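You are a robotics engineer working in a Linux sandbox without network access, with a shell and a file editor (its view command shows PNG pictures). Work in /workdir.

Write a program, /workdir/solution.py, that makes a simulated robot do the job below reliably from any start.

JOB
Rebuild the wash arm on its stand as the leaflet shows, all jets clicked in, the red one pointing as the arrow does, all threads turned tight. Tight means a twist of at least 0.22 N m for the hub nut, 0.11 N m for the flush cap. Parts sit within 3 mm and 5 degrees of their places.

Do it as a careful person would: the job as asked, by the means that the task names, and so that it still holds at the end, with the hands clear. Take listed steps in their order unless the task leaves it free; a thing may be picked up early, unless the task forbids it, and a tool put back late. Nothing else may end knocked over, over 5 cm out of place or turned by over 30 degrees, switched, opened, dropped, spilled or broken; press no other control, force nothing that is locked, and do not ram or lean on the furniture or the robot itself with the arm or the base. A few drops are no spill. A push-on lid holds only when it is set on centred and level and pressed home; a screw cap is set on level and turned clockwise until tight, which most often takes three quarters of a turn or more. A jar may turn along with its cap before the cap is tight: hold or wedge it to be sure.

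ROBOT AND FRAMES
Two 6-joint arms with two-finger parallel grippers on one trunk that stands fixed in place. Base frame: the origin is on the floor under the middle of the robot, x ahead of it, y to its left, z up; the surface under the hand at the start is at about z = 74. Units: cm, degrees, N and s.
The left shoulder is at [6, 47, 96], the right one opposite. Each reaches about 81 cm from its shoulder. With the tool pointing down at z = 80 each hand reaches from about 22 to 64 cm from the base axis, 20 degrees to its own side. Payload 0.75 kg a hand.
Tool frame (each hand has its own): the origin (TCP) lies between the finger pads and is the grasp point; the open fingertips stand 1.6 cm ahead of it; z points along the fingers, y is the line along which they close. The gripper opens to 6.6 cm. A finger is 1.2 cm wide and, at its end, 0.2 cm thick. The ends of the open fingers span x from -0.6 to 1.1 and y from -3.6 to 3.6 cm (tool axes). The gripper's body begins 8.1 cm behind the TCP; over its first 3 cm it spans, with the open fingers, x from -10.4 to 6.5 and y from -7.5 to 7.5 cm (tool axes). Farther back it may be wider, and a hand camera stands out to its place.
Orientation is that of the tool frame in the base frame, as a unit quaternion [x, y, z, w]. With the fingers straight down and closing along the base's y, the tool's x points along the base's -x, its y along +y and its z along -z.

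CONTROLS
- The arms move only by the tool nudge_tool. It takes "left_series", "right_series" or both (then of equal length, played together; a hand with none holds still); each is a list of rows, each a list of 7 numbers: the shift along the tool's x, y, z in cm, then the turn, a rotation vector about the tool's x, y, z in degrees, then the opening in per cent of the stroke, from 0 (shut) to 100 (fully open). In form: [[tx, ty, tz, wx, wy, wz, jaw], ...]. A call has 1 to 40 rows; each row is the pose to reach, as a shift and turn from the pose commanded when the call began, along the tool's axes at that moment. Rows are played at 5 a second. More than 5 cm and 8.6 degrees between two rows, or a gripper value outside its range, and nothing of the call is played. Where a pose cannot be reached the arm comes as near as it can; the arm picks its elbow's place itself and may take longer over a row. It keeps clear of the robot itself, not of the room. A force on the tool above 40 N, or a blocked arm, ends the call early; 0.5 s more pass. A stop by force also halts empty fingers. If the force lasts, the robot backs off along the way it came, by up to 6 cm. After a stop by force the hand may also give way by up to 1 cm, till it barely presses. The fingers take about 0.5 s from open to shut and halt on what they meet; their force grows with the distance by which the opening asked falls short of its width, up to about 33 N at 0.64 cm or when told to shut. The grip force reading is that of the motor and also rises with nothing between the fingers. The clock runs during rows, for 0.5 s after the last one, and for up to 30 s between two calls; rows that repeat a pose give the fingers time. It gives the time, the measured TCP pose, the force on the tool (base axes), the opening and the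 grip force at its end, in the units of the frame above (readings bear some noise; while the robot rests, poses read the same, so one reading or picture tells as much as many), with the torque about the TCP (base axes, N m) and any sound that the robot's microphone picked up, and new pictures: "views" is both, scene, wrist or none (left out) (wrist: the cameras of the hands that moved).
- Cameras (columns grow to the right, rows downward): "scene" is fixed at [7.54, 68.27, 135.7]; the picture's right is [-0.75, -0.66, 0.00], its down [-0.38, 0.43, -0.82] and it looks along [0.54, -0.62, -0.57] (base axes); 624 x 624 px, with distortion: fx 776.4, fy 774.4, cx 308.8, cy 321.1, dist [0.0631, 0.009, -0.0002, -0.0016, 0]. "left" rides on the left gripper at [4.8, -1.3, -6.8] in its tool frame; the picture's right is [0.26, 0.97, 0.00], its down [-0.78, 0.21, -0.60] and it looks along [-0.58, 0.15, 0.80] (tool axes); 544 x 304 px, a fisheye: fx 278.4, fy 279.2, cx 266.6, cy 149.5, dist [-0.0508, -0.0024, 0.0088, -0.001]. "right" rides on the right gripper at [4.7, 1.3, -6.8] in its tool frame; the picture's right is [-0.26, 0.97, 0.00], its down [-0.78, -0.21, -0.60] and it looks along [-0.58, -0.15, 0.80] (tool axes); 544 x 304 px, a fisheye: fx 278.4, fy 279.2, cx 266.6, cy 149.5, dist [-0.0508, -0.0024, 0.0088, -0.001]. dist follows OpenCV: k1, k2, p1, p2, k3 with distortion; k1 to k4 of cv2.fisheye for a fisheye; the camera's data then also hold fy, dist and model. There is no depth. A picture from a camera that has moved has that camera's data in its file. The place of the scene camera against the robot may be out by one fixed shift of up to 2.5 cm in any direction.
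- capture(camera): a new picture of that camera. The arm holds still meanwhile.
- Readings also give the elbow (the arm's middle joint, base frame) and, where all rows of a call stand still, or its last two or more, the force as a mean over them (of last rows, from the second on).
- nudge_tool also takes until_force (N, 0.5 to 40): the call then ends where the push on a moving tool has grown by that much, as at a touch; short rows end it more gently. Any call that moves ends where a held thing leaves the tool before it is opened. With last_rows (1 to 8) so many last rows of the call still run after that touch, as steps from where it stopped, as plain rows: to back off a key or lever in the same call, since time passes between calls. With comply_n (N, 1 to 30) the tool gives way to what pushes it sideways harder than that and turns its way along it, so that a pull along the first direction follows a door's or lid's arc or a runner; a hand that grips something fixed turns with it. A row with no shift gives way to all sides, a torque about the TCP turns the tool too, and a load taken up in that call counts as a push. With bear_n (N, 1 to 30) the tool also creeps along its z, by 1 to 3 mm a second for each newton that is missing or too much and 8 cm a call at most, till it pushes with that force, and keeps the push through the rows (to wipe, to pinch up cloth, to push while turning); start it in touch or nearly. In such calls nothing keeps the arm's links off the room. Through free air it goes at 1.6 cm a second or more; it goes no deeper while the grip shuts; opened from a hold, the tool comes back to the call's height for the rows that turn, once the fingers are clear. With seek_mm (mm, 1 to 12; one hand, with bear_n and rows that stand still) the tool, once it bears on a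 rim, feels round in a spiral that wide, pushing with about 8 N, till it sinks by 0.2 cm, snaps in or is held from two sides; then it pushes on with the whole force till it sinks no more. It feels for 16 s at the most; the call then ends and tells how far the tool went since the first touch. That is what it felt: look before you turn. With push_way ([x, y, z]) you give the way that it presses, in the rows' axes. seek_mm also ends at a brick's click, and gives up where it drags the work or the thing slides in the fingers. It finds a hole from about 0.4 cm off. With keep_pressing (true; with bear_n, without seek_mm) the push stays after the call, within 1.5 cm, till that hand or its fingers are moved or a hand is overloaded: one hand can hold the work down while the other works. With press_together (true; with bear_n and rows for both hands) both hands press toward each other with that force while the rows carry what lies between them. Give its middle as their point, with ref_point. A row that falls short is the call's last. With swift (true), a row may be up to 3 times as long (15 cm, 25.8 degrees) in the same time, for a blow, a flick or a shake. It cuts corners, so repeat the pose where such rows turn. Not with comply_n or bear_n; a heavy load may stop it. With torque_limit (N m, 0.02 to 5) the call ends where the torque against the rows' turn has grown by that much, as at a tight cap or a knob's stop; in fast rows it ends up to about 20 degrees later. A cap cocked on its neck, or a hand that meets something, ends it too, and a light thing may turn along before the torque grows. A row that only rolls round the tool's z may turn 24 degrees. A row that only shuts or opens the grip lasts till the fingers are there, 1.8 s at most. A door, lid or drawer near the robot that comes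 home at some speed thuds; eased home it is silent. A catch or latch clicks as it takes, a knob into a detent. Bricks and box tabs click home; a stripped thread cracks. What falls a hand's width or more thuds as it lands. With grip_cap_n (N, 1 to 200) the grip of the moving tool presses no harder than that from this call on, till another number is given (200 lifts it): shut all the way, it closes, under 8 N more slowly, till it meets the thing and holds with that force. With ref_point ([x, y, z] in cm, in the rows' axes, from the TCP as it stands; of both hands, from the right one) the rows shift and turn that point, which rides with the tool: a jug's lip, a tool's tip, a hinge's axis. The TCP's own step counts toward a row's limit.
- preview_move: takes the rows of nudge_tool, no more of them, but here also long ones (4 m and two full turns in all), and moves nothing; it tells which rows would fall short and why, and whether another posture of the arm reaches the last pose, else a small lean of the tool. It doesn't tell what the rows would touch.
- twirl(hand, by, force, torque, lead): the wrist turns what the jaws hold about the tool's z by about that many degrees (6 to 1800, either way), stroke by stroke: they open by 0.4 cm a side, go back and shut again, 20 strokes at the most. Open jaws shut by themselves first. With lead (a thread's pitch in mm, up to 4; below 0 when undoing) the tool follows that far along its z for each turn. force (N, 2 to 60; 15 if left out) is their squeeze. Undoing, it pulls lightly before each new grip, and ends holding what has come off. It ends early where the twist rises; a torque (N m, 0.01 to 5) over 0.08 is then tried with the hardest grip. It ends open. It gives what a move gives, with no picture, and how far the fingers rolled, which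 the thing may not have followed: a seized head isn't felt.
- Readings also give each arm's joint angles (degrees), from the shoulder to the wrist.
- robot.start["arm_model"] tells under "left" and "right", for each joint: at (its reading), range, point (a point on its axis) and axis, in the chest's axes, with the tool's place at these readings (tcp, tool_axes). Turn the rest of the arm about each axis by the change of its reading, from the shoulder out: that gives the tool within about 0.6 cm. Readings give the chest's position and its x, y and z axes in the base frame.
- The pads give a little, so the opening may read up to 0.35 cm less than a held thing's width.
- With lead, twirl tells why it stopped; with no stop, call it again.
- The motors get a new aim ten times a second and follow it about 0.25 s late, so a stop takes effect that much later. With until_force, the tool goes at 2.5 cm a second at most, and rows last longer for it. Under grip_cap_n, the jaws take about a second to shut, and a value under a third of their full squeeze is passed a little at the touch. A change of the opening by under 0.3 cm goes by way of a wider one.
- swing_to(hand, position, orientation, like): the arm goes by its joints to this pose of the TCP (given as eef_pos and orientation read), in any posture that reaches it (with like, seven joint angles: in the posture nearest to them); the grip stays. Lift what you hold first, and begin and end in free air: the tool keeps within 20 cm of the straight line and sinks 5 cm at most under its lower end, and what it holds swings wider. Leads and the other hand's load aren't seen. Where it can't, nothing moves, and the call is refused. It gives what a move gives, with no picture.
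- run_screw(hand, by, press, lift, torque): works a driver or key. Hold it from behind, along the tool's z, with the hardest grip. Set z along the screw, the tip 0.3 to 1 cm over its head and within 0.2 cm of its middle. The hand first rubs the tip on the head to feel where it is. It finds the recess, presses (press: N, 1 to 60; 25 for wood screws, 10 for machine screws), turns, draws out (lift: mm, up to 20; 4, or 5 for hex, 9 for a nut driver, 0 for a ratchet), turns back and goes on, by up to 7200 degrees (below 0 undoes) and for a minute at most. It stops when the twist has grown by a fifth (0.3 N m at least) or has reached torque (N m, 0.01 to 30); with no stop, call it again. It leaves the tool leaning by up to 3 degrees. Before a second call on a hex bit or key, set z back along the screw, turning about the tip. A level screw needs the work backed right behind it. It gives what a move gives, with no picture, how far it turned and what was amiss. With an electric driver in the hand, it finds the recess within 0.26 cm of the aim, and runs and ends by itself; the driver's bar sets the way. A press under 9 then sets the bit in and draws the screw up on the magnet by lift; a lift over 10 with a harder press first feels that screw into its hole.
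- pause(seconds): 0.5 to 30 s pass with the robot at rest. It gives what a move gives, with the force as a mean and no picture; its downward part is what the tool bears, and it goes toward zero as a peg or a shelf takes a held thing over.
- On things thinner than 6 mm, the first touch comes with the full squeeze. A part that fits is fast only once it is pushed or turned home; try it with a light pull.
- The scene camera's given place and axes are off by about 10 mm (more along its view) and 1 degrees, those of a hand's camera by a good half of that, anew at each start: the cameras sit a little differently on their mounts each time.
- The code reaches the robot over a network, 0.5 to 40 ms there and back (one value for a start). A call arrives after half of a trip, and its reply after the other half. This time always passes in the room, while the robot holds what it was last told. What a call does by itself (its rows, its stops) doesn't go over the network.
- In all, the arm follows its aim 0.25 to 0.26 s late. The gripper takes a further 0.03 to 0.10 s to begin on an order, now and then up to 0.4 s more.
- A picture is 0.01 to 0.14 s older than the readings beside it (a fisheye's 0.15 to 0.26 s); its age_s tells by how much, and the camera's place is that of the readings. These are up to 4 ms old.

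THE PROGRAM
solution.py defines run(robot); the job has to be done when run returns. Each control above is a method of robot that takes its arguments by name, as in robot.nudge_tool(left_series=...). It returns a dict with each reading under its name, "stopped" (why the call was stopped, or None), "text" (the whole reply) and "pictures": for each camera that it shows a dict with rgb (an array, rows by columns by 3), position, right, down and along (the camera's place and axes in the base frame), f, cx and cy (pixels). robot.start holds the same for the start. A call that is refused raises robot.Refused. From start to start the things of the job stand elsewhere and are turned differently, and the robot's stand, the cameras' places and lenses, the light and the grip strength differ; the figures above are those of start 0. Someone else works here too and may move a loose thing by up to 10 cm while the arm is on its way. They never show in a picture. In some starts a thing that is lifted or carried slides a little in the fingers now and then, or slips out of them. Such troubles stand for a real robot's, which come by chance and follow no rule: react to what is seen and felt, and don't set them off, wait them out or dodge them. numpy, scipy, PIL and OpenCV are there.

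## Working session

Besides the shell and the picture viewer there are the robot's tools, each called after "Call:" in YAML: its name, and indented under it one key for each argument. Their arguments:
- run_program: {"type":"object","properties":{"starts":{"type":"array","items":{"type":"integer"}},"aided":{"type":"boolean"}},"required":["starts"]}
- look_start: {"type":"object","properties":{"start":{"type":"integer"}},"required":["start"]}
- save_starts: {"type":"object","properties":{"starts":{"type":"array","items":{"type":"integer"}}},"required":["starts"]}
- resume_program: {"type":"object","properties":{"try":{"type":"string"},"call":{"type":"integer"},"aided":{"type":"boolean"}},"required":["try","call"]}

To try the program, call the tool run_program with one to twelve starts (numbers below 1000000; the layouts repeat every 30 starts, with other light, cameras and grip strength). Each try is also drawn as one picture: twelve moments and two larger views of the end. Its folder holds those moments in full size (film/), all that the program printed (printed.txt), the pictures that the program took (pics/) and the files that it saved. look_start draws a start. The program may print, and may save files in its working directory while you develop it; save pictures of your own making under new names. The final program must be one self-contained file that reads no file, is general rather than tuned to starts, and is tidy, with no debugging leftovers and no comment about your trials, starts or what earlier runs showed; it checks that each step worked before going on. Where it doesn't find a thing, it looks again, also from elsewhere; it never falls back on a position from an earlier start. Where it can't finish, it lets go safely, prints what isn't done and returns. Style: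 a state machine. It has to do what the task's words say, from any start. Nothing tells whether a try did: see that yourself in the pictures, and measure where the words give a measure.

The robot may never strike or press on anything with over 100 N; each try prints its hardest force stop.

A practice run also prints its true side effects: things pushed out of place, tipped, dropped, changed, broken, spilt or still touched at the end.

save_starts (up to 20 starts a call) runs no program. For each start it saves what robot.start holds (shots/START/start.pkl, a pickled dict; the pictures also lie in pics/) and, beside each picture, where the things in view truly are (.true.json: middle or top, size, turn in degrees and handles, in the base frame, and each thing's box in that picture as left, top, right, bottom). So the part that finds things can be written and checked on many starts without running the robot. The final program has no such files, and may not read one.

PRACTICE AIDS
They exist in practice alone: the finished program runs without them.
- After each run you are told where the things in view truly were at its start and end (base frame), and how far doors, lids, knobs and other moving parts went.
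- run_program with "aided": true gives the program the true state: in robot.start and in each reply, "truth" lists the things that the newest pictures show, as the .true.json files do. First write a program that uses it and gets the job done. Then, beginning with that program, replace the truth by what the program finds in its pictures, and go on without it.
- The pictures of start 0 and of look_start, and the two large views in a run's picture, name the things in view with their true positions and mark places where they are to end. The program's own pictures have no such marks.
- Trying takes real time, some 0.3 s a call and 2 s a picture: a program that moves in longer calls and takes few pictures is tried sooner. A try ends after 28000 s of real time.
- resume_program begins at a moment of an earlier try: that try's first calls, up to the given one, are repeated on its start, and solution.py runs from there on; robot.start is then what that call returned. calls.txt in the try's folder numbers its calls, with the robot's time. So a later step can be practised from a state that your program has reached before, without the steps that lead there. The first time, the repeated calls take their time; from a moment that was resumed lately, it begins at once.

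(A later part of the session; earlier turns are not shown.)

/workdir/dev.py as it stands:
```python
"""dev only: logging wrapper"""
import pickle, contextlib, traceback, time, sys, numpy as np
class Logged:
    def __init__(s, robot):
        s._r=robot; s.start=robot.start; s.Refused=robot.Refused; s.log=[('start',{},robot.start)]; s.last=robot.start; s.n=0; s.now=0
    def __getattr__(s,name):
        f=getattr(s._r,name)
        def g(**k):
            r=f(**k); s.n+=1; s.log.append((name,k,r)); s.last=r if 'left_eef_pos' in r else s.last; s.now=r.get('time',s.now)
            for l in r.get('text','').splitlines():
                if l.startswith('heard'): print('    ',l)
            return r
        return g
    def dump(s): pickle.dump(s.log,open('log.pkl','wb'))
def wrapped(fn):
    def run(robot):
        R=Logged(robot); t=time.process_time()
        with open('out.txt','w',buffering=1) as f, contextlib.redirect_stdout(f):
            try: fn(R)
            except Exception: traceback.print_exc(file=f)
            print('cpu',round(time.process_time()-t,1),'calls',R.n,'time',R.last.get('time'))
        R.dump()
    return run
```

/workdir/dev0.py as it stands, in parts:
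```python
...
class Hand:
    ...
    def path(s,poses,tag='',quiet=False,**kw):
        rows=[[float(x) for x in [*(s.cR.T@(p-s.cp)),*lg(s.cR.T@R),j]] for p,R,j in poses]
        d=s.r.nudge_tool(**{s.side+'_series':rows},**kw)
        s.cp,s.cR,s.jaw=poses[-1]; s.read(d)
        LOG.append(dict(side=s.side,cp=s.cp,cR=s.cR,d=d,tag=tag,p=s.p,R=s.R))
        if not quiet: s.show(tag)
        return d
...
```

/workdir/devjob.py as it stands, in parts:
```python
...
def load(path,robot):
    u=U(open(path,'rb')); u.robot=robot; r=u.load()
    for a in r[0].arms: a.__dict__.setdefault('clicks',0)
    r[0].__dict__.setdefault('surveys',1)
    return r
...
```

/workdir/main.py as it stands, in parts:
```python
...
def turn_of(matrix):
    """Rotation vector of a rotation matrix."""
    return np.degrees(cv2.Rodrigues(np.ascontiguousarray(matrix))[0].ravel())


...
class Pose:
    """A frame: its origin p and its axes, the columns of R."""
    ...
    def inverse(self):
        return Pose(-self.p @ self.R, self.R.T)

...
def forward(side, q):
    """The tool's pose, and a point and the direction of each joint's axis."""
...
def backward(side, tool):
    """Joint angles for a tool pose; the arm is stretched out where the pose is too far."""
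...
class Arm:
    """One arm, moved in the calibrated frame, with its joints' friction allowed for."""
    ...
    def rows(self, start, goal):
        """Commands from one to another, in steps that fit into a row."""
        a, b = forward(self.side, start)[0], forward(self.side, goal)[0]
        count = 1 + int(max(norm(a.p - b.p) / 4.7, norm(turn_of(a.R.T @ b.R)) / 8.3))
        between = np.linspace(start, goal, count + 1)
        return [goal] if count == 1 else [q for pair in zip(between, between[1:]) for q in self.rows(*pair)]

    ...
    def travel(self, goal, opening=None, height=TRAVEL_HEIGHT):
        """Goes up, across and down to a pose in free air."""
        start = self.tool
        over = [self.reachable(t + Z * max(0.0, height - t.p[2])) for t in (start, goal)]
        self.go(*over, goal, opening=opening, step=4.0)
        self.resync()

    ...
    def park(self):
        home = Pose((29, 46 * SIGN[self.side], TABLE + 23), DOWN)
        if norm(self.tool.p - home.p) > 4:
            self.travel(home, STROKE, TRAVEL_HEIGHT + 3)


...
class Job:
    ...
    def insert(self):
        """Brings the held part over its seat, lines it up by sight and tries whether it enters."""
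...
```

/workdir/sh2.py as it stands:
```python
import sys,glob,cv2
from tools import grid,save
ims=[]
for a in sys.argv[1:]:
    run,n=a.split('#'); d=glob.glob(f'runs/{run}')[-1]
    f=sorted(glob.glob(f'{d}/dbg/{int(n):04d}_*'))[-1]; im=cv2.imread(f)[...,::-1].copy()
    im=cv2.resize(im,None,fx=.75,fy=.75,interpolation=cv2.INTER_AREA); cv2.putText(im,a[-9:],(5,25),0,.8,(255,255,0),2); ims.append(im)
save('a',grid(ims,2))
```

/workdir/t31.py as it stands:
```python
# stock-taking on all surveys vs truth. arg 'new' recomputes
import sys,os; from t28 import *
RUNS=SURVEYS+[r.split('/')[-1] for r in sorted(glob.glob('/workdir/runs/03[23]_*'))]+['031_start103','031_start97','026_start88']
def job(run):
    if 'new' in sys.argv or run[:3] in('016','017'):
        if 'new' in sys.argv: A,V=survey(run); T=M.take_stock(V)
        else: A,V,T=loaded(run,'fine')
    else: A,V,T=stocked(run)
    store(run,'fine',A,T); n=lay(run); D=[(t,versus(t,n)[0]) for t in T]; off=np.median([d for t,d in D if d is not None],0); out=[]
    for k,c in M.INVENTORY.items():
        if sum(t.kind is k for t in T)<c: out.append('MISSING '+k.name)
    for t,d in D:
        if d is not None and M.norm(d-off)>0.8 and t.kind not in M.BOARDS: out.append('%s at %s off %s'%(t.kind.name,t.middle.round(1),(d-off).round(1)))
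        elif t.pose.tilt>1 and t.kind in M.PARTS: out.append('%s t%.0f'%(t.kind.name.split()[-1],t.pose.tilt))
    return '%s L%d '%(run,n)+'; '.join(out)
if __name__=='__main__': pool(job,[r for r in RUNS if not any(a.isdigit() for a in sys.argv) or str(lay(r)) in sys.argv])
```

```bash
cd /workdir; export OMP_NUM_THREADS=1 OPENBLAS_NUM_THREADS=1; time python3 t31.py; cat src/b_camera.py src/e_fit.py
```

```text
016_start31 L1 nut t17; cap t95; jet t90; jet t58
016_start37 L7 jet t90
016_start38 L8 washer t16; jet t90; bush t19
017_start39 L9 jet t91
017_start42 L12 washer t27; cap t93
017_start43 L13 jet t168; bush t30
017_start46 L16 washer t31; jet t92
017_start47 L17 jet t72; jet t4
017_start49 L19 MISSING spray jet; cap t23; jet t91
017_start52 L22 nut t22; jet t89
017_start53 L23 jet t89
017_start58 L28 washer t21; jet t89; jet t91; bush t1
032_start120 L0 nut t18; bush t21
032_start122 L2 
032_start123 L3 washer t13; bush t24
032_start124 L4 washer t22
032_start125 L5 cap t20; spray jet at [ 46.1 -49.5  76.2] off [-12.2  -4.9   0. ]
032_start126 L6 MISSING spray jet; stand at [36.6 -0.3 78.6] off [-5.4 -0.6 -0. ]; wash arm at [54.8 26.9 77. ] off [-2.9 -2.1 -0. ]; hub nut at [56.4 11.4 74.9] off [-4.2 -2.3  0. ]; thrust washer at [50.7 13.1 74.4] off [-4.1 -1.8  0. ]
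032_start130 L10 cap t1
032_start131 L11 
032_start134 L14 jet t25
033_start135 L15 cap t19
033_start138 L18 cap t21
033_start140 L20 
033_start141 L21 jet t2
033_start144 L24 bush t24
033_start145 L25 jet t92
033_start146 L26 spray jet at [ 61.6 -13.3  75.4] off [ 7.  18.9 -0.8]
033_start147 L27 washer t30
033_start149 L29 
031_start103 L13 nut t5; jet t165; bearing bush at [71.6 27.8 76.2] off [32.1 -6.3  0.2]
031_start97 L7 jet t88
026_start88 L28 washer t21; jet t90; jet t88


# ---------------------------------------------------------------- fingers and pictures

FINGERTIP, PAD_MIDDLE = 1.57, 0.35
# Sections of a finger: distance behind the tip, from x, to x, from y, to y (beyond half the opening).
FINGER = np.array([(0.0, -0.10, 0.87, 0.00, 0.17), (4.2, -1.55, 1.75, 0.42, 1.98),
                   (5.1, -1.90, 2.10, 0.45, 3.55), (6.5, -2.00, 2.10, 0.50, 3.80),
                   (9.7, -2.00, 2.00, 0.00, 3.00)])


def finger_corners(width, sign, behind):
    """The four corners of a finger's sections, in the tool's frame."""
    x0, x1, y0, y1 = (np.interp(behind, FINGER[:, 0], FINGER[:, k]) for k in range(1, 5))
    z = FINGERTIP - np.asarray(behind, float)
    return np.stack([np.stack([x, sign * (width / 2 + y), z], -1) for x in (x0, x1) for y in (y0, y1)], -2)


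class Lens:
    """A fisheye lens."""

    def __init__(self, picture):
        self.f = np.array([picture["f"], picture["fy"]])
        self.centre = np.array([picture["cx"], picture["cy"]])
        self.series = np.r_[picture["dist"][3::-1], 1.0]

    def pixels(self, points):
        r = np.hypot(points[..., 0], points[..., 1]) + 1e-12
        t = np.arctan2(r, points[..., 2])
        t2, (a, b, c, d, _) = t * t, self.series
        scale = t * (1 + t2 * (d + t2 * (c + t2 * (b + t2 * a)))) / r
        return points[..., :2] * scale[..., None] * self.f + self.centre

    def rays(self, pixels):
        xy = (np.asarray(pixels, float) - self.centre) / self.f
        r = np.hypot(xy[..., 0], xy[..., 1]) + 1e-12
        t = r
        for _ in range(8):
            t = r / np.polyval(self.series, t * t)
        return np.concatenate([xy * (np.sin(t) / r)[..., None], np.cos(t)[..., None]], -1)


def fill_hull(mask, pixels, value=1):
    hull = cv2.convexHull(np.round(np.clip(pixels, -2000, 2000) * 8).astype(np.int32))
    cv2.fillConvexPoly(mask, hull, value, cv2.LINE_8, 3)


def grow(mask, by):
    disc = cv2.getStructuringElement(cv2.MORPH_ELLIPSE, (2 * by + 1, 2 * by + 1))
    return cv2.dilate(mask.astype(np.uint8), disc) > 0


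def sample(image, pixels, how=cv2.INTER_LINEAR):
    """The image's values at an array of pixels of shape (rows, columns, 2)."""
    return cv2.remap(image, pixels.astype(np.float32), None, how, borderMode=cv2.BORDER_REPLICATE)


def within(mask, pixels):
    """Whether each pixel lies on the mask; those off the picture don't."""
    u = np.round(pixels).astype(int)
    on = (u >= 0).all(-1) & (u[..., 0] < mask.shape[1]) & (u[..., 1] < mask.shape[0])
    u[~on] = 0
    return on & mask[u[..., 1], u[..., 0]]


def ramp(values, low, high):
    return np.clip((values - low) / (high - low), 0, 1)


# A colour's direction in the plane of (red - green, green - blue), and the strengths between which it sets in.
COLOURS = {"blue": (-0.45, -0.89, 0.28, 0.37), "navy": (-0.45, -0.89, 0.08, 0.14), "green": (-0.83, 0.55, 0.15, 0.3),
           "red": (1.0, 0.02, 0.18, 0.34), "yellow": (0.32, 0.95, 0.18, 0.36)}


class View:
    """A hand camera's picture, with the joint readings that it was taken at."""

    def __init__(self, arm, picture):
        self.arm, self.width, self.lens = arm, arm.width, Lens(picture)
        self.rgb, self.masks = picture["rgb"].astype(np.float32), {}
        u, _, v = np.linalg.svd(np.array([picture["right"], picture["down"], picture["along"]]).T)
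        self.q = backward(arm.side, Pose(picture["position"], u @ v) @ camera_mount(arm.side).inverse())
        self.refresh()

    def camera(self, errors):
        return true_tool(self.arm.side, errors, self.q) @ camera_mount(self.arm.side, errors)

    def refresh(self):
        """Works out the camera's pose and the free part of the picture from the arm's calibration."""
        mount = camera_mount(self.arm.side, self.arm.errors)
        self.tool = true_tool(self.arm.side, self.arm.errors, self.q)
        self.eye = self.tool @ mount
        fingers = np.zeros(self.rgb.shape[:2], np.uint8)
        for sign in (1, -1):
            corners = finger_corners(self.width, sign, np.arange(0, 9.7, 0.6))
            corners = np.concatenate([corners, (corners[:, :2] + corners[:, 2:]) / 2], 1)
            sections = self.lens.pixels(mount.local(corners))
            for a, b in zip(sections, sections[1:]):
                fill_hull(fingers, np.r_[a, b])
        rows, columns = np.indices(fingers.shape)
        radius = np.hypot(columns - self.lens.centre[0], rows - self.lens.centre[1]) / self.lens.f[0]
        self.free = ~grow(fingers, 3) & (radius < 0.96)
        self.free[:3] = self.free[-3:] = self.free[:, :3] = self.free[:, -3:] = False

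    def pixels(self, points):
        return self.lens.pixels(self.eye.local(points))

    def rays(self, pixels):
        return self.lens.rays(pixels) @ self.eye.R.T

    def sees(self, points):
        return within(self.free, self.pixels(points))

    def slopes(self):
        """How the camera shifts and turns with each of the arm's errors."""
        moved = [self.camera(self.arm.errors + 0.01 * e) for e in np.eye(len(ERROR_SPREAD))]
        return np.array([np.r_[m.p - self.eye.p, turn_of(m.R @ self.eye.R.T)] for m in moved]).T / 0.01

    def mask(self, colour):
        """How surely each pixel has this colour, from 0 to 1."""
        if colour not in self.masks:
            self.masks[colour] = (self.darkness() if colour == "dark" else self.tint(colour)).astype(np.float32)
        return self.masks[colour]

    def tint(self, colour):
        some = self.rgb[::6, ::6].reshape(-1, 3)
        grey = some[(some.min(1) > 60) & (some.max(1) < 220) & (np.ptp(some, axis=1) < 0.2 * some.max(1))]
        cast = np.median(np.vstack([grey / grey.mean(1)[:, None], np.ones((30, 3))]), 0)
        r, g, b = cv2.split(cv2.GaussianBlur(self.rgb, (0, 0), 0.6) / cast.astype(np.float32))
        level = np.maximum(np.maximum(r, g), b) + 10
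        u, v, low, high = COLOURS[colour]
        along, across = (u * (r - g) + v * (g - b)) / level, (v * (r - g) - u * (g - b)) / level
        return ramp(along, low, high) * (abs(across) < 0.05 + 0.35 * along)

    def darkness(self):
        """Small patches that are much darker than what lies round them, and have no colour."""
        smooth = cv2.GaussianBlur(self.rgb, (0, 0), 0.6)
        level = smooth.max(2)
        size = int(4.0 * self.lens.f[0] / max(self.eye.p[2] - TABLE - 2, 8)) | 1
        ground = cv2.morphologyEx(level, cv2.MORPH_CLOSE, np.ones((size, size), np.uint8))
        ground = np.minimum(np.maximum(ground, 80), 170)
        return ramp(1 - level / ground, 0.15, 0.35) * (level - smooth.min(2) < 8 + 0.15 * level)


# ---------------------------------------------------------------- fitting shapes to pictures

# How far a thing may be from where it is thought to be: shifts along, and turns about, three axes.
LOOSE = (1.0, 1.0, 1.0, 20.0, 20.0, 20.0)
LEVEL = (1.0, 1.0, 0.01, 0.05, 0.05, 20.0)
VIEW_SLACK = np.array([0.02, 0.02, 0.02, 0.05, 0.05, 0.05])

Edges = namedtuple("Edges", "view thing points pixels normals weights")


class Thing:
    """A thing of some kind at its pose."""

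    def __init__(self, kind, pose, spread=LOOSE):
        self.kind, self.pose = kind, pose
        self.expect(spread)

    def expect(self, spread, axes=np.eye(3), pivot=None, eye=None):
        """Takes the present pose as the expected one for the fits to come.

        Blur makes a small part seem larger or smaller, so from a single eye it may seem nearer or farther than it is.
        """
        self.expected, self.pivot = self.pose, self.kind.middle if pivot is None else pivot
        seeming = 0.04 * (self.middle - eye) if eye is not None and self.kind in PARTS else 0 * Z
        self.steps = np.vstack([np.kron(np.eye(2), axes.T) * np.array(spread)[:, None], np.r_[seeming, 0 * Z]])
        self.sureness = np.linalg.inv(self.steps.T @ self.steps)

    @property
    def middle(self):
        return self.pose.place(self.kind.middle)

    @property
    def axis(self):
        return self.pose.R[:, 2]

    @property
    def cloud(self):
        return self.pose.place(self.kind.cloud)

    def departure(self):
        return np.r_[self.pose.place(self.pivot) - self.expected.place(self.pivot),
                     turn_of(self.pose.R @ self.expected.R.T)]

    def move(self, step):
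        self.pose = self.pose.turned(turn(step[3:]), self.pose.place(self.pivot)) + step[:3]

    def hides(self, points, eye):
        return self.kind.hides(self.pose.local(points), self.pose.local(eye))

    def outline(self, eye):
        points, tangents, outward, weights = self.kind.outline(self.pose.local(eye))
        return self.pose.place(points), tangents @ self.pose.R.T, outward @ self.pose.R.T, weights

    def bearing(self, things):
        """This thing and those that it bears, as one."""
        borne = [Thing(thing.kind, self.pose.inverse() @ thing.pose) for thing in things]
        return Thing(Kind(self.kind.name, None, *self.kind.shapes, *borne), self.pose)

    def shows_in(self, view):
        return view.sees(self.pose.place(self.kind.cloud[::1 + int(len(self.kind.cloud) / 18 / self.kind.high[0])])).any()

    def trace(self, view, scene=()):
        """The outline that the view should show, where no finger or other thing hides it."""
        points, tangents, outward, weights = self.kind.outline(self.pose.local(view.eye.p))
        world = self.pose.place([points, points + 0.01 * tangents, points + 0.01 * outward])
        pixels, ahead, outside = view.pixels(world)
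        normals = (ahead - pixels)[:, ::-1] * [1, -1]
        normals /= np.linalg.norm(normals, axis=1)[:, None] + 1e-12
        normals *= np.where((normals * (outside - pixels)).sum(1) < 0, -1, 1)[:, None]
        shown = within(view.free, pixels)
        for other in scene:
            if other is not self and shown.any():
                shown[shown] = ~other.hides(world[0][shown], view.eye.p)
        return Edges(view, self, points[shown], pixels[shown], normals[shown], weights[shown])


def search(image, pixels, normals, reach, sign=0):
    """The offset along each normal of a clear edge nearby, and how clear it is, from 0 to 1.

    In a picture any change of colour counts; in a mask only a fall (sign -1) or a rise (1).
    """
    offsets = np.arange(-reach - 1, reach + 1.01, 0.5)
    profile = sample(image, pixels[:, None] + offsets[:, None] * normals[:, None], cv2.INTER_CUBIC)
    change, offsets = profile[:, 2:] - profile[:, :-2], offsets[1:-1]
    if sign:
        strength = clear = np.maximum(sign * change, 0)
    else:
        strength = np.linalg.norm(change, axis=2)
        clear = strength / np.sqrt(abs(profile[:, 1:-1].mean(2)) + 10) / 6
    left, middle, right = strength[:, :-2], strength[:, 1:-1], strength[:, 2:]
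    clear = clear[:, 1:-1] ** 2 / (clear[:, 1:-1] ** 2 + 0.05) * (middle >= np.maximum(left, right))
    best = np.arange(len(pixels)), (clear * np.exp(-0.5 * (offsets[1:-1] / reach) ** 2)).argmax(1)
    peak = (left[best] - right[best]) / np.minimum(left[best] - 2 * middle[best] + right[best], -1e-6)
    return offsets[best[1] + 1] + 0.25 * np.clip(peak, -1, 1), clear[best]


def measure(edges, reach, by_colour=False):
    """Moves a traced outline on to the edges of the picture, or to those of the thing's colour."""
    if by_colour:
        image, sign, weights = edges.view.mask(edges.thing.kind.colour), -1, 1.0 * (edges.weights == 1)
    else:
        image, sign, weights = edges.view.rgb, 0, edges.weights
    offsets, clear = search(image, edges.pixels, edges.normals, reach, sign)
    return edges._replace(pixels=edges.pixels + offsets[:, None] * edges.normals, weights=weights * clear)


def misfit(edges, eye):
    """How many pixels each point is off its edge, the points, and how the misfit grows as they move."""
    world = edges.thing.pose.place(edges.points)
    moved = edges.view.lens.pixels(eye.local(world + 0.001 * np.vstack([0 * X, X, Y, Z])[:, None]))
    off = ((moved - edges.pixels) * edges.normals).sum(2)
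    return off[0], world, (off[1:] - off[0]).T / 0.001


def rigid(slope, lever):
    """From slopes per point to slopes per shift and turn of the whole."""
    return np.c_[slope, np.radians(np.cross(lever, slope))]


def robust(weights, off, noise):
    return weights / (noise ** 2 + off ** 2 / 2)


def settle(thing, found, noise):
    """Moves a thing so that it fits the edges found."""
    for _ in range(3):
        H, g = thing.sureness.copy(), thing.sureness @ thing.departure()
        for edges in found:
            off, world, slope = misfit(edges, edges.view.eye)
            J = rigid(slope, world - thing.pose.place(thing.pivot))
            weighted = J.T * robust(edges.weights, off, noise)
            H, g = H + weighted @ J, g + weighted @ off
        thing.move(-np.linalg.solve(H, g))


def traces(thing, views, scene=()):
    found = [thing.trace(view, scene) for view in views if thing.shows_in(view)]
    return [edges for edges in found if len(edges.points) > 3]


def fit(thing, views, reaches=(4, 2.5, 1.5), scene=(), by_colour=False):
    """Refines a thing's pose, seeking its edges ever nearer to where they should be."""
    for reach in reaches:
        settle(thing, [measure(edges, reach, by_colour) for edges in traces(thing, views, scene)], 0.2 + reach / 4)
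    return thing


def support(thing, views, scene=()):
    """The share of a thing's outline that the pictures bear out; with little in view it is low."""
    borne, total = 0.0, 8.0
    for edges in traces(thing, views, scene):
        offsets, clear = search(edges.view.rgb, edges.pixels, edges.normals, 2.0)
        borne += edges.weights @ (clear * np.exp(-0.5 * (offsets / 0.8) ** 2))
        total += edges.weights.sum()
    return borne / total


def refit(thing, views, scene):
    """Fits a thing from its expected pose and from poses round that; keeps the best fit and gives its support."""
    fits, steps = [], [step for step in thing.steps if norm(step[:3]) + norm(step[3:]) * thing.kind.high[0] / 40 > 0.113]
    for step in [np.zeros(6)] + [way * step for step in steps for way in (1.5, -1.5)]:
        thing.pose = thing.expected
        thing.move(step)
        score = support(fit(thing, views, (6, 3.5, 2, 1.5), scene), views, scene)
        fits.append((score - 0.005 * thing.departure() @ thing.sureness @ thing.departure(), score, thing.pose))
    _, score, thing.pose = max(fits, key=lambda result: result[0])
    seeming = thing.steps[-1]
    thing.move(-seeming * (seeming @ thing.sureness @ thing.departure()))
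    return score


def adjust(found, noise):
    """Solves for the arms' errors together with the poses of the things that the edges belong to."""
    views = list(dict.fromkeys(edges.view for edges in found))
    arms = list(dict.fromkeys(view.arm for view in views))
    things = list(dict.fromkeys(edges.thing for edges in found))
    sizes = [len(ERROR_SPREAD)] * len(arms) + [6] * (len(views) + len(things))
    at = dict(zip(arms + views + things, np.split(np.arange(sum(sizes)), np.cumsum(sizes))))
    slopes, slack = {view: view.slopes() for view in views}, {view: np.zeros(6) for view in views}
    for _ in range(4):
        priors = ([(arm.sureness, arm.errors - arm.expected) for arm in arms]
                  + [(np.diag(VIEW_SLACK ** -2.0), slack[view]) for view in views]
                  + [(thing.sureness, thing.departure()) for thing in things])
        H, g = block_diag(*[S for S, _ in priors]), np.concatenate([S @ off for S, off in priors])
        eyes = {view: view.camera(view.arm.errors) for view in views}
        for edges in found:
            view, thing = edges.view, edges.thing
            eye = Pose(eyes[view].p + slack[view][:3], turn(slack[view][3:]) @ eyes[view].R)
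            off, world, slope = misfit(edges, eye)
            by_view = -rigid(slope, world - eye.p)
            J = np.c_[by_view @ slopes[view], by_view, rigid(slope, world - thing.pose.place(thing.pivot))]
            weighted, k = J.T * robust(edges.weights, off, noise), np.r_[at[view.arm], at[view], at[thing]]
            H[np.ix_(k, k)] += weighted @ J
            g[k] += weighted @ off
        step = -np.linalg.solve(H, g)
        for arm in arms:
            arm.errors = arm.errors + step[at[arm]]
        for view in views:
            slack[view] += step[at[view]]
        for thing in things:
            thing.move(step[at[thing]])


def calibrate(things, views, reaches, by_colour=False):
    """Refines the arms' errors and the things' poses together."""
    for reach in reaches:
        adjust([measure(edges, reach, by_colour) for thing in things for edges in traces(thing, views, things)],
               0.4 + reach / 4)
        for view in views:
            view.refresh()


# ---------------------------------------------------------------- first calibration

def finger_edges(view, mount):
    """Points on the clear edges of the fingers' ends, with their normals in the picture."""
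    points, normals = [], []
    for sign in (1, -1):
        corners = finger_corners(view.width, sign, np.linspace(0.25, 2.6, 10))
        tip = finger_corners(view.width, sign, 0.0)
        lines = [corners[:, 3]]
        if sign * mount.p[1] < view.width / 2 - 0.9:
            lines += [corners[:, 0], np.linspace(tip[0], tip[2], 7)[1:-1]]
        inside = view.lens.pixels(mount.local(corners[4].mean(0)))
        for line in lines:
            pixels = view.lens.pixels(mount.local(line))
            across = np.gradient(pixels, axis=0)[:, ::-1] * [1, -1]
            points.append(line)
            normals.append(across / np.linalg.norm(across, axis=1)[:, None] * np.sign(((pixels - inside) * across).sum()))
    return np.vstack(points), np.vstack(normals)


def calibrate_mount(arm, views):
    """Finds the camera's place on the hand from the outline of the fingers."""
    mount, lens = camera_mount(arm.side), views[0].lens
    wide = [view for view in views if view.width > STROKE - 0.3]
    mean = cv2.GaussianBlur(np.mean([np.minimum(view.rgb.mean(2), 110) for view in wide], 0), (0, 0), 3.5)
    points, normals = finger_edges(wide[0], mount)
    shifts = (np.array(list(np.ndindex(25, 25, 25))) - 12) * 0.15
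    pixels = lens.pixels(mount.local(points - shifts[:, None]))
    rise = sample(mean, pixels + 3 * normals) - sample(mean, pixels - 3 * normals)
    arm.errors[EYE_SHIFT] = shifts[np.minimum(rise, 35).sum(1).argmax()]
    own = slice(EYE_SHIFT.start, EYE_TURN.stop)
    for reach in (8, 5, 3, 2, 2):
        mount, H = camera_mount(arm.side, arm.errors), np.diag(ERROR_SPREAD[own] ** -2.0)
        g = H @ arm.errors[own]
        for view in views:
            points, normals = finger_edges(view, mount)
            pixels = lens.pixels(mount.local(points))
            offsets, clear = search(view.rgb.mean(2) / 100, pixels, normals, reach, 1)
            slope = ((lens.pixels(mount.local(points + 0.001 * np.eye(3)[:, None])) - pixels) * normals).sum(2).T / 0.001
            J = -rigid(slope, points - mount.p)
            weighted = J.T * robust(clear, offsets, 0.2 + reach / 4) / (len(wide) if view in wide else 2)
            H, g = H + weighted @ J, g - weighted @ offsets
        arm.errors[own] -= np.linalg.solve(H, g)
    arm.expected[own], arm.sureness[own, own] = arm.errors[own], H
    for view in views:
        view.refresh()


def spots(view):
    """The colour and the pixel of each whole patch that has the size of a small part on the counter."""
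    found = []
    for colour, least, most in (("blue", 1.2, 4.5), ("red", 0.4, 4.5), ("yellow", 4.5, 13.0), ("dark", 4.0, 9.0)):
        mask = (view.mask(colour) > 0.5) & view.free
        for contour in cv2.findContours(mask.astype(np.uint8), cv2.RETR_EXTERNAL, cv2.CHAIN_APPROX_NONE)[0]:
            m = cv2.moments(cv2.convexHull(contour))
            if m["m00"] < 25 or not view.free[contour[:, 0, 1] + [[-1], [1], [0], [0]],
                                              contour[:, 0, 0] + [[0], [0], [-1], [1]]].all():
                continue
            pixel = np.array([m["m10"], m["m01"]]) / m["m00"]
            down = -view.rays(pixel)[2]
            area = m["m00"] * ((view.eye.p[2] - TABLE - 1.3) / max(down, 0.1) / view.lens.f[0]) ** 2
            if least < area < most and down > 0.5:
                found.append((colour, pixel))
    return found


def calibrate_roughly(views):
    """Finds the errors of the arms that bring each part's patches in all pictures to one place."""
    arms, count = list(dict.fromkeys(view.arm for view in views)), len(ERROR_SPREAD)
    seen = [(view, colour, pixel) for view in views for colour, pixel in spots(view)]
    pairs = np.array([(i, j) for i, a in enumerate(seen) for j, b in enumerate(seen[:i])
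                      if a[1] == b[1] and a[0] is not b[0]]).reshape(-1, 2)
    sureness = block_diag(*[arm.sureness for arm in arms])

    def mismatch():
        """How far apart each two patches lie on the counter, and how that changes with the errors."""
        places, slopes = np.zeros((len(seen), 2)), np.zeros((len(seen), 2, len(sureness)))
        moves = {view: view.slopes() for view in views}
        for k, (view, _, pixel) in enumerate(seen):
            ray = view.rays(pixel)
            way = ray * (TABLE + 1.3 - view.eye.p[2]) / ray[2]
            first = count * arms.index(view.arm)
            places[k] = (view.eye.p + way)[:2]
            slopes[k, :, first:first + count] = rigid(np.c_[np.eye(2), -ray[:2] / ray[2]], way) @ moves[view]
        return places[pairs[:, 0]] - places[pairs[:, 1]], slopes[pairs[:, 0]] - slopes[pairs[:, 1]]

    def agreement(gaps, width):
        return np.exp(-0.5 * (gaps ** 2).sum(-1) / width ** 2)

    def descend(step, widths):
        off = np.concatenate([arm.errors - arm.expected for arm in arms])
        for width in widths:
            weights = np.repeat(agreement(gaps + slopes @ step, width), 2) / 2 / max(width, 0.4) ** 2
            J = slopes.reshape(-1, len(step))
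            step = -np.linalg.solve(sureness + (J.T * weights) @ J, sureness @ off + (J.T * weights) @ gaps.ravel())
        return agreement(gaps + slopes @ step, 0.6).sum() - 0.1 * (off + step) @ sureness @ (off + step), step

    def apply(step):
        for k, arm in enumerate(arms):
            arm.errors = arm.errors + step[k * count:(k + 1) * count]
        for view in views:
            view.refresh()

    gaps, slopes = mismatch()
    draws = np.random.default_rng(0).multivariate_normal(np.zeros(len(sureness)), np.linalg.inv(sureness), 60)
    apply(max((descend(draw, np.geomspace(2.5, 0.5, 12)) for draw in draws), key=lambda result: result[0])[1])
    gaps, slopes = mismatch()
    apply(descend(np.zeros(len(sureness)), np.geomspace(0.8, 0.4, 6))[1])
real	0m3.799s
user	0m4.047s
sys	0m1.417s
```

```bash
cd /workdir; sed -n 88,160p runs/036_start173/out.txt | cut -c1-150
```

```text
    #194 stand 0.64 d [-0.02  0.03  0.01] z 74.09 dyaw 0.1 tilt 0.2
    #194 on seat bearing bush 0 0.50 [-0.03  0.    0.01] tilt 0.9 yaw 0.0
[194 t=331.9] choose bearing bush 0.0 l 06:35:35
[194 t=331.9] plan_fitting wash arm 0.0 l 06:35:35
    plan left wash arm [64.37 37.79 76.38] tilt 1 lean 5 cost 9.4 open 6.0 q [-11.  59.  48.   4.  69. 128.] insert  cpu 0.4
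[194 t=331.9] pick wash arm 0.0 l 06:35:36
    #197 part 0.70/0.00 d [0.04 0.05 0.01] tilt 1.1
    land n3 miss [0.09 0.07 0.31]
    #203 part 0.67/0.00 d [-0.02  0.   -0.06] tilt 0.7
    sink miss [ 0.12  0.08 -0.04]
    grip 0.00 -> 4.29 [63.94 37.5  77.23] 
    #207 held 0.59/0.59 [ 0.36 -0.01  2.51] d [ 0.01 -0.01 -0.07] [ 0.6  0.  -0. ]
    #211 held 0.58/0.58 [0.34 0.   2.54] d [-0.01  0.01  0.04] [-0.1 -0.1  0.1]
[211 t=354.4] insert wash arm 0.0 l 06:35:56
    #214 held 0.63/0.63 [0.38 0.   2.49] d [ 0.04  0.   -0.06] [-0.3  0.4  0. ]
    #214 stand 0.32 d [0. 0. 0.] z 74.00 dyaw 0.0 tilt 0.0
    #217 held 0.65/0.65 [ 0.39 -0.    2.48] d [ 0. -0. -0.] [0.1 0.  0. ]
    #217 stand 0.46 d [-0.2   1.04 -0.01] z 73.99 dyaw -1.5 tilt 0.0
    land n4 miss [ 0.11 -0.03 -0.01]
    #224 held 0.62/0.62 [ 0.35 -0.01  2.53] d [-0.03 -0.01  0.05] [ 0.4 -0.4  0. ]
    #224 stand 0.27 d [0.   0.   0.01] z 74.00 dyaw 0.0 tilt 0.0
    land n2 miss [-0.02 -0.01  0.05]
    #228 held 0.62/0.62 [ 0.35 -0.01  2.54] d [-0.01  0.    0.01] [ 0.1 -0.1  0. ]
    #228 stand 0.28 d [0. 0. 0.] z 74.00 dyaw 0.0 tilt 0.0
    land n4 miss [-0.05 -0.01  0.05]
    #234 held 0.62/0.62 [ 0.36 -0.    2.53] d [ 0.01  0.01 -0.01] [-0.3  0.2  0. ]
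    #234 stand 0.29 d [0. 0. 0.] z 74.00 dyaw 0.0 tilt 0.0
    sink miss [-0.17  0.06 -0.54]
    land n4 miss [-0.01 -0.08 -0.08]
    #242 held 0.59/0.59 [ 0.32 -0.    2.51] d [-0.04 -0.   -0.02] [-0.2 -0.3  0.9]
    #242 stand 0.30 d [0. 0. 0.] z 74.00 dyaw 0.0 tilt 0.0
    land n4 miss [-0.1  -0.06  0.03]
    #248 held 0.59/0.59 [ 0.32 -0.01  2.49] d [ 0.   -0.   -0.01] [ 0.   0.1 -0. ]
    #248 stand 0.28 d [0. 0. 0.] z 74.00 dyaw 0.0 tilt 0.0
    land n2 miss [-0.01 -0.04  0.02]
    #252 held 0.60/0.59 [ 0.31 -0.    2.52] d [-0.01  0.    0.02] [-0.  -0.1  0. ]
    #252 stand 0.30 d [0. 0. 0.] z 74.00 dyaw 0.0 tilt 0.0
    sink miss [-0.07  0.04 -0.55]
    land n4 miss [-0.   -0.03  0.03]
    #260 held 0.61/0.61 [ 0.33 -0.01  2.49] d [ 0.01 -0.   -0.03] [0.  0.2 0. ]
    #260 stand 0.27 d [0. 0. 0.] z 74.00 dyaw 0.0 tilt 0.0
    sink miss [-0.13  0.08 -0.57]
    land n4 miss [0.11 0.02 0.14]
    #268 held 0.59/0.59 [0.31 0.02 2.5 ] d [-0.01  0.02  0.01] [-0.6  0.1  0.3]
    #268 stand 0.26 d [0. 0. 0.] z 74.00 dyaw 0.0 tilt 0.0
    land n1 miss [0.04 0.02 0.08]
    #271 held 0.59/0.59 [0.31 0.02 2.5 ] d [0. 0. 0.] [-0. -0.  0.]
    #271 stand 0.24 d [0. 0. 0.] z 74.00 dyaw 0.0 tilt 0.0
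    sink miss [-0.11  0.18 -0.54]
    land n4 miss [ 0.03 -0.01  0.2 ]
    #279 held 0.58/0.58 [0.32 0.01 2.48] d [ 0.   -0.01 -0.03] [0.  0.1 0.1]
    #279 stand 0.25 d [0. 0. 0.] z 74.00 dyaw 0.0 tilt 0.0
    sink miss [-0.15  0.15 -0.59]
    land n4 miss [-0.1   0.04  0.07]
    #287 held 0.58/0.58 [0.31 0.01 2.48] d [-0.01 -0.    0.01] [ 0.1 -0.1  0.1]
    #287 stand 0.30 d [0. 0. 0.] z 74.00 dyaw 0.0 tilt 0.0
    land n4 miss [-0.07  0.02  0.04]
    #293 held 0.58/0.58 [0.31 0.01 2.49] d [-0.   -0.    0.01] [ 0. -0.  0.]
    #293 stand 0.31 d [0. 0. 0.] z 74.00 dyaw 0.0 tilt 0.0
    sink miss [-0.13  0.01 -0.57]
    land n4 miss [ 0.11 -0.04  0.04]
    #301 held 0.58/0.58 [0.3  0.   2.49] d [-0.   -0.01 -0.01] [ 0.1 -0.   0.1]
    #301 stand 0.24 d [0. 0. 0.] z 74.00 dyaw 0.0 tilt 0.0
    land n3 miss [-0.04 -0.01 -0.06]
    #306 held 0.59/0.59 [ 0.31 -0.    2.47] d [ 0.01 -0.   -0.02] [0.  0.1 0. ]
    #306 stand 0.28 d [0. 0. 0.] z 74.00 dyaw 0.0 tilt 0.0
    sink miss [-0.13  0.07 -0.57]
wash arm, insert: the wash arm doesn't go on
[308 t=491.8] recover wash arm 0.0 l 06:38:18
[311 t=495.6] put_down wash arm 0.0 l 06:38:21
    #314 held 0.56/0.55 [0.32 0.02 2.48] d [0.01 0.02 0.01] [-0.5  0.1  0.1]
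    land n2 miss [ 0.21 -0.02  0.33]
    sink miss [ 0.1  -0.02 -0.32]
```

```bash
cd /workdir; python3 sh2.py '036*173#214' '036*173#217' '036*173#224' '036*177#197'; grep -n "stand 0\.\|insert wash\|lower wash" runs/036_start173/out.txt | sed -n 22,80p | cut -c1-90 | awk 'NR%1==0' | grep -v "d \[0. 0. 0.\]"
```

```text
173:[337 t=533.3] insert wash arm 0.0 l 06:38:56
175:    #340 stand 0.40 d [ 0.02 -0.15  0.01] z 74.01 dyaw -0.3 tilt 0.0
178:    #345 stand 0.28 d [ 0.   -0.   -0.01] z 74.00 dyaw 0.0 tilt 0.0
234:[439 t=677.4] insert wash arm 0.0 l 06:41:25
236:    #442 stand 0.41 d [-0.01  0.11 -0.01] z 73.99 dyaw -0.1 tilt 0.0
239:    #447 stand 0.32 d [-0.    0.    0.01] z 74.00 dyaw 0.0 tilt 0.0
304:[560 t=849.8] insert wash arm 0.0 l 06:44:23
308:    #566 stand 0.53 d [ 0.2  -1.05  0.01] z 74.01 dyaw -0.0 tilt 0.0
311:    #573 stand 0.56 d [0.07 0.04 0.08] z 74.09 dyaw 1.5 tilt 0.3
314:    #579 stand 0.54 d [ 0.06 -0.03 -0.02] z 74.07 dyaw 0.1 tilt 0.5
317:    #585 stand 0.54 d [-0.07  0.02  0.01] z 74.08 dyaw 0.3 tilt 0.0
320:    #591 stand 0.56 d [-0.13 -0.02 -0.02] z 74.06 dyaw 0.5 tilt 0.2
322:[592 t=899.1] lower wash arm 0.0 l 06:45:14
325:    #598 stand 0.65 d [-0.02  0.03  0.04] z 74.10 dyaw -0.7 tilt 0.2
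353:    #629 stand 0.66 d [-0.09  0.01  0.16] z 74.16 dyaw 0.1 tilt 0.2
356:    #636 stand 0.70 d [ 0.07  0.03 -0.05] z 74.11 dyaw -0.1 tilt 0.1
359:    #642 stand 0.70 d [ 0.01 -0.03  0.02] z 74.12 dyaw 0.2 tilt 0.1
364:    #649 stand 0.70 d [-0.01  0.01  0.02] z 74.14 dyaw -0.1 tilt 0.2
379:    #667 stand 0.68 d [ 0.04 -0.01  0.08] z 74.08 dyaw 0.3 tilt 0.1
382:    #673 stand 0.68 d [ 0.01 -0.    0.06] z 74.14 dyaw -0.0 tilt 0.3
416:    #731 stand 0.73 d [ 0.06 -0.02 -0.03] z 74.11 dyaw -0.1 tilt 0.2
468:    #803 stand 0.66 d [ 0.1   0.01 -0.02] z 73.98 dyaw -0.2 tilt 0.2
471:    #808 stand 0.65 d [ 0.01 -0.   -0.01] z 73.97 dyaw 0.1 tilt 0.2
485:    #831 stand 0.68 d [ 0.   -0.06 -0.04] z 73.93 dyaw 0.4 tilt 0.5
517:    #876 stand 0.68 d [-0.02 -0.05  0.02] z 74.02 dyaw -0.3 tilt 0.4
520:    #883 stand 0.67 d [-0.02  0.05  0.03] z 74.05 dyaw 0.3 tilt 0.2
523:    #889 stand 0.65 d [ 0.02  0.02 -0.01] z 74.04 dyaw 0.0 tilt 0.2
526:    #895 stand 0.66 d [ 0.   -0.02 -0.08] z 73.97 dyaw 0.0 tilt 0.1
```

View /workdir/v/a.png

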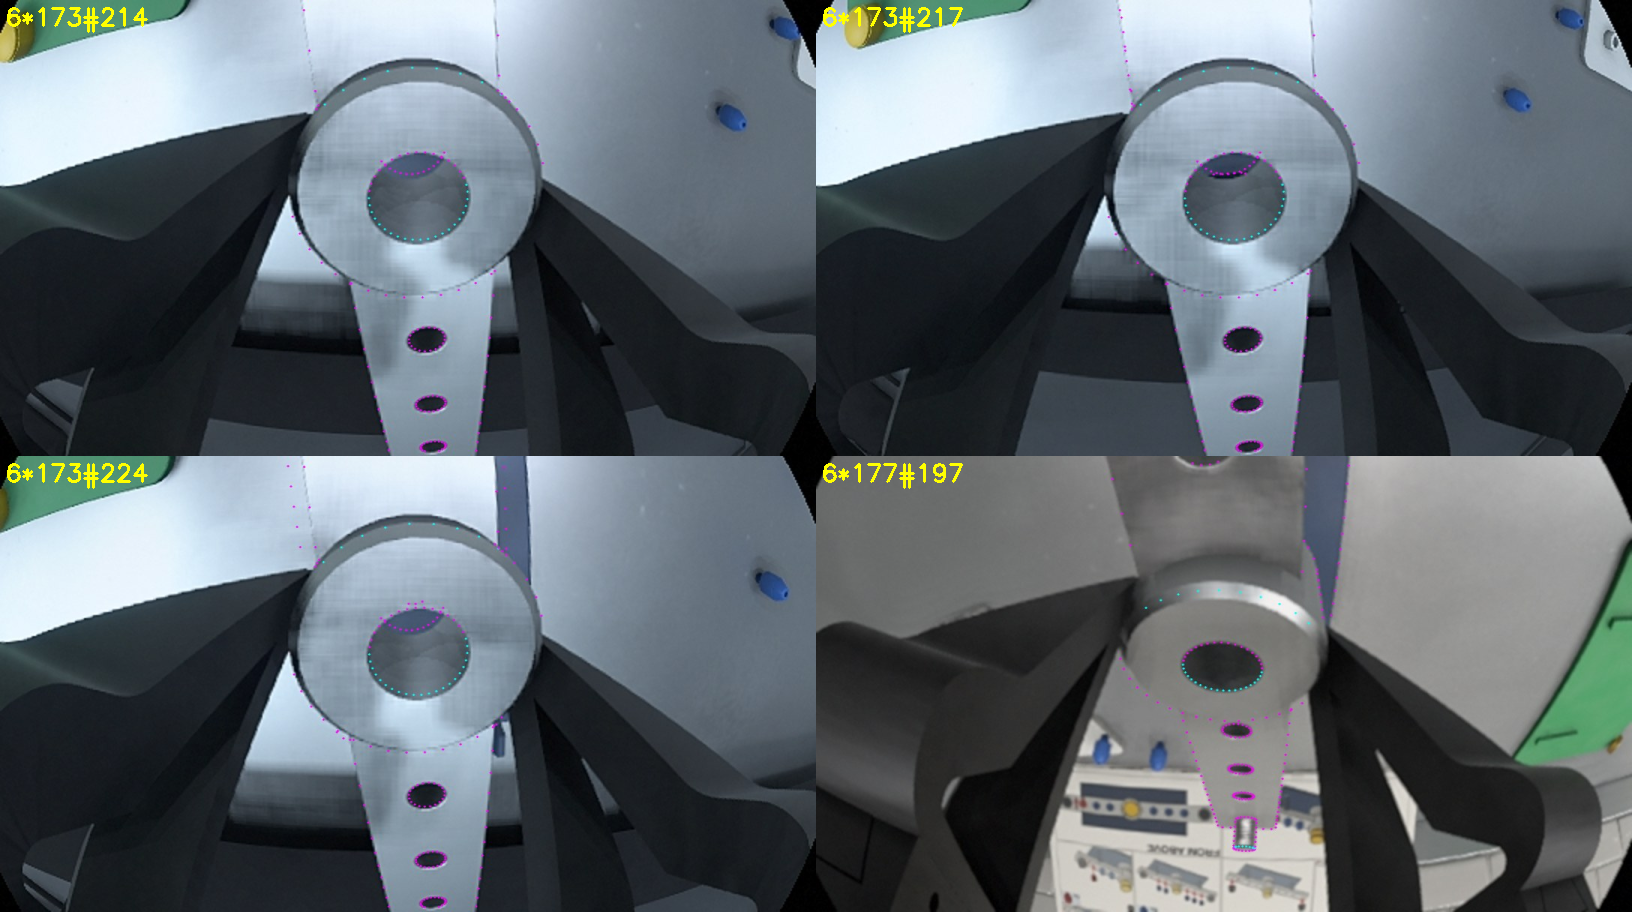

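```bash
cd /workdir; python3 - <<'E'
import pickle, numpy as np
L=pickle.load(open('runs/036_start177/log.pkl','rb'))
for n in range(185,203):
    name,k,r=L[n]
    if 'left_eef_pos' in r: print(n,name,len(k.get('left_series',[])),r['left_eef_pos'],r['left_wrist_force'],r['left_joint angles'] if 'left_joint angles' in r else '',r['stopped'] and r['stopped'][:30])
print(np.array(L[199][1]['left_series']).round(2))
E
sed -n 88,112p runs/036_start176/out.txt | cut -c1-150;  sed -n 712,745p runs/036_start174/out.txt | cut -c1-150
```

```text
185 nudge_tool 4 [35.13, -9.16, 88.6] [-4.2, 8.4, -5.3] [65.5, 53.9, 0.0, 38.6, -9.7, 71.7, 35.8] None
186 nudge_tool 6 [35.22, -9.18, 86.78] [-3.0, 5.9, -0.5] [65.4, 54.2, 0.0, 41.6, -10.1, 68.0, 36.6] None
187 nudge_tool 6 [35.16, -8.92, 86.46] [-10.6, 22.6, -4.0] [65.3, 54.7, 0.0, 41.0, -9.4, 69.3, 35.9] None
188 nudge_tool 6 [35.18, -9.18, 86.96] [1.7, -3.6, 0.0] [65.4, 54.5, 0.0, 40.5, -9.6, 69.2, 36.4] None
189 nudge_tool 6 [35.16, -9.15, 86.79] [-4.0, 8.9, -1.4] [65.4, 54.6, 0.0, 40.6, -9.7, 69.1, 36.3] None
190 pause 0 [35.17, -9.14, 86.77] [-3.8, 8.2, -1.5] [65.4, 54.7, 0.0, 40.6, -9.7, 69.1, 36.3] None
192 nudge_tool 6 [35.29, -9.14, 86.82] [-0.5, -0.1, -0.6] [65.4, 54.5, 0.0, 40.9, -10.0, 68.7, 36.4] None
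193 nudge_tool 6 [35.22, -9.12, 87.01] [1.1, -3.0, 1.2] [65.3, 54.4, 0.0, 40.6, -9.7, 69.2, 36.1] None
194 nudge_tool 6 [35.15, -8.93, 86.39] [-7.4, 15.9, -2.8] [65.4, 55.2, 0.0, 40.2, -9.8, 69.9, 36.1] None
195 nudge_tool 6 [35.14, -9.08, 86.57] [-2.6, 4.3, -1.6] [65.4, 55.0, 0.0, 40.3, -9.8, 69.5, 36.3] None
196 pause 0 [35.16, -9.07, 86.56] [-1.8, 4.1, -2.4] [65.4, 55.0, 0.0, 40.3, -9.8, 69.5, 36.3] None
198 nudge_tool 6 [35.21, -9.15, 86.59] [3.3, -7.3, -1.5] [65.4, 55.1, 0.0, 40.1, -9.8, 69.4, 36.5] None
199 nudge_tool 6 [34.84, -9.17, 86.25] [4.7, -11.4, -1.4] [65.6, 54.9, 0.0, 41.0, -9.5, 69.0, 36.1] stopped in row 5 (left hand): 
200 nudge_tool 2 [34.79, -9.16, 86.33] [4.3, -11.5, -7.3] [65.6, 54.9, 0.0, 40.8, -9.3, 69.2, 36.1] None
201 nudge_tool 4 [34.8, -9.12, 87.86] [1.3, -3.1, -10.2] [65.5, 54.2, 0.0, 39.3, -9.1, 71.4, 35.9] None
202 nudge_tool 7 [34.19, -7.83, 89.74] [2.1, -4.3, -6.2] [65.5, 48.3, 0.0, 46.9, -9.1, 69.4, 36.1] None
[[-1.09 -1.14 -3.69  2.56 -2.08  0.61  0.  ]
 [-1.09 -1.14 -3.69  2.56 -2.08  0.61  0.  ]
 [-0.59 -0.57 -1.91  1.3  -1.1   0.32  0.  ]
 [-0.26 -0.21 -0.86  0.56 -0.52  0.15  0.  ]
 [-0.04  0.03 -0.16  0.06 -0.13  0.04  0.  ]
 [-0.04  0.03 -0.16  0.06 -0.13  0.04  0.  ]]
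    #179 part 0.58/0.84 d [-0.05 -0.01  0.  ] tilt 0.1
    land n2 miss [ 0.04 -0.04  0.01]
    #184 part 0.48/0.83 d [ 0.02 -0.01  0.  ] tilt 0.8
    sink miss [ 0.02 -0.05 -0.  ]
    grip 0.00 -> 2.86 [68.62 34.94 76.41] 
    #188 held 0.32/0.54 [0.15 0.02 1.94] d [0.09 0.02 0.03] [-0.2  1.   0. ]
    #191 held 0.29/0.52 [ 0.31 -0.03  1.49] d [ 0.15 -0.05 -0.46] [ 1.4 -0.8  0.5]
[191 t=321.1] insert thrust washer 0.0 l 06:36:15
    #195 held 0.40/0.67 [ 0.35 -0.07  1.41] d [ 0.05 -0.04 -0.08] [ 1.   2.6 -0.6]
    #195 stand 0.69 d [0.06 0.01 0.04] z 74.04 dyaw 0.0 tilt 0.3
    land n2 miss [ 0.01 -0.03 -0.02]
    #200 held 0.44/0.65 [ 0.33 -0.05  1.48] d [-0.02  0.02  0.07] [ 1.2 -0.3  1.1]
    #200 stand 0.70 d [-0.03 -0.02 -0.01] z 74.02 dyaw 0.0 tilt 0.2
    sink miss [ 0.03  0.07 -0.07]
[201 t=341.7] lower thrust washer 0.0 l 06:36:35
thrust washer, lower: the thrust washer sticks on the spindle
[207 t=350.5] recover thrust washer 0.0 l 06:36:48
[209 t=354.3] put_down thrust washer 0.0 l 06:36:52
    #212 held 0.35/0.58 [ 0.34 -0.07  1.43] d [ 0.01 -0.02 -0.05] [ 1.4 -0.7  0.2]
    land n1 miss [ 0.05 -0.07 -0.04]
    sink miss [ 0.   -0.02 -0.68]
    grip 4.54 -> 4.50 [37.95 10.51 75.75] 
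[217 t=368.9] choose thrust washer 0.0 l 06:37:04
[217 t=368.9] plan_fitting thrust washer 0.0 l 06:37:04
    plan left thrust washer [37.   10.5  74.36] tilt 0 lean 0 cost 1.9 open 4.7 q [-49.  42.  87.   0.  51. -89.] insert  cpu 2.6
    land n4 miss [ 0.03 -0.1   0.1 ]
    #1078 held 0.39/0.59 [0.46 0.01 2.7 ] d [0.02 0.02 0.02] [-0.2  0.5  0.3]
    #1078 stand 0.59 d [-0.01  0.01  0.02] z 74.05 dyaw 0.1 tilt 0.3
    land n4 miss [-0.06 -0.08  0.03]
    #1084 held 0.37/0.58 [ 0.47 -0.01  2.7 ] d [ 0.01 -0.02 -0.  ] [0.4 0.5 0.1]
    #1084 stand 0.59 d [ 0.01 -0.01 -0.02] z 74.03 dyaw 0.0 tilt 0.3
    land n4 miss [-0.06  0.11 -0.09]
    #1090 held 0.38/0.59 [ 0.48 -0.01  2.7 ] d [ 0.01 -0.   -0.  ] [-0.   0.3 -0. ]
    #1090 stand 0.59 d [-0.01  0.   -0.02] z 74.02 dyaw -0.0 tilt 0.3
    land n4 miss [ 0.17 -0.08  0.04]
    #1096 held 0.38/0.59 [0.47 0.02 2.7 ] d [-0.01  0.03  0.  ] [-0.6 -0.5  0.1]
    #1096 stand 0.57 d [ 0.02 -0.01  0.  ] z 74.02 dyaw -0.0 tilt 0.3
    sink miss [-0.02 -0.05 -0.08]
[1097 t=1778.5] click drive jet 10.5 l 06:58:22
    press 5 [47.55 10.5  81.95] False 2
    press 8 [47.53 10.5  81.85] False 2
    press 11 [47.53 10.49 81.85] False 2
    press 14 [47.52 10.49 81.84] False 2
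    press 4 [47.53 10.46 81.85] False 2
    grip 2.44 -> 2.46 [47.6  10.56 81.77] 
[1103 t=1785.4] check drive jet 10.5 l 06:58:31
    #1106 stand 0.70 d [-0.04  0.02  0.02] z 74.04 dyaw -0.1 tilt 0.1
    #1106 on seat drive jet 10.5 0.72 [-0.01  0.04  0.06] tilt 0.3 yaw -0.5
[1106 t=1788.8] choose drive jet 10.5 l 06:58:34
[1106 t=1788.8] press_home drive jet 10.5 l 06:58:34
    #1109 stand 0.64 d [ 0.02 -0.    0.03] z 74.03 dyaw -0.0 tilt 0.0
    land n4 miss [0.1  0.16 0.03]
     heard: snap
    sink miss [ 0.09  0.18 -0.25]
    press 5 [47.8  10.24 83.27] True 3
[1117 t=1805.8] choose drive jet 10.5 l 06:58:46
[1117 t=1805.8] review drive jet 10.5 l 06:58:46
    inspect 3
    #1126 stand 0.66 d [-0.03 -0.03  0.01] z 74.05 dyaw 0.1 tilt 0.2
```

```bash
cd /workdir; grep -l "\] drag \(thrust\|hub\|flush\|spray\|drive\)" runs/*/out.txt; cat > solution.py <<'E'
import sys; sys.path.insert(0,'/workdir')
import main as M, numpy as np, re
from dev import wrapped
@wrapped
def run(robot):
    arm=M.Arm(robot,'right'); M.Arm(robot,'left').park()
    arm.travel(M.Pose((30,-10,90),M.DOWN))
    origin=M.forward('right',arm.command)[0].inverse()
    first=True
    for z in (82.7,81.5,86.5):
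      for y in (5,0,-5,-10,-15,-20,-26,-32):
        out=[]
        for x in np.arange(23.5,16.9,-0.5):
            q=M.backward('right',M.Pose((x,y,z),M.DOWN)); rows=[]
            rolls=np.arange(-160,161,10)
            for r in rolls:
                q[5]=r; s=origin@M.forward('right',q)[0]; rows.append([*map(float,s.p),*map(float,M.turn_of(s.R)),40.])
            t=robot.preview_move(right_series=rows)['text']
            if 'short' in t and 'body' in t:
                out.append('%.1f: %s'%(x,t[:330] if first else re.sub(r'\(.*','',t[:150].replace('\n',' ')))); first=False
                if len(out)>1: break
        print(z,y,out)
E
```

```text
runs/036_start171/out.txt
```

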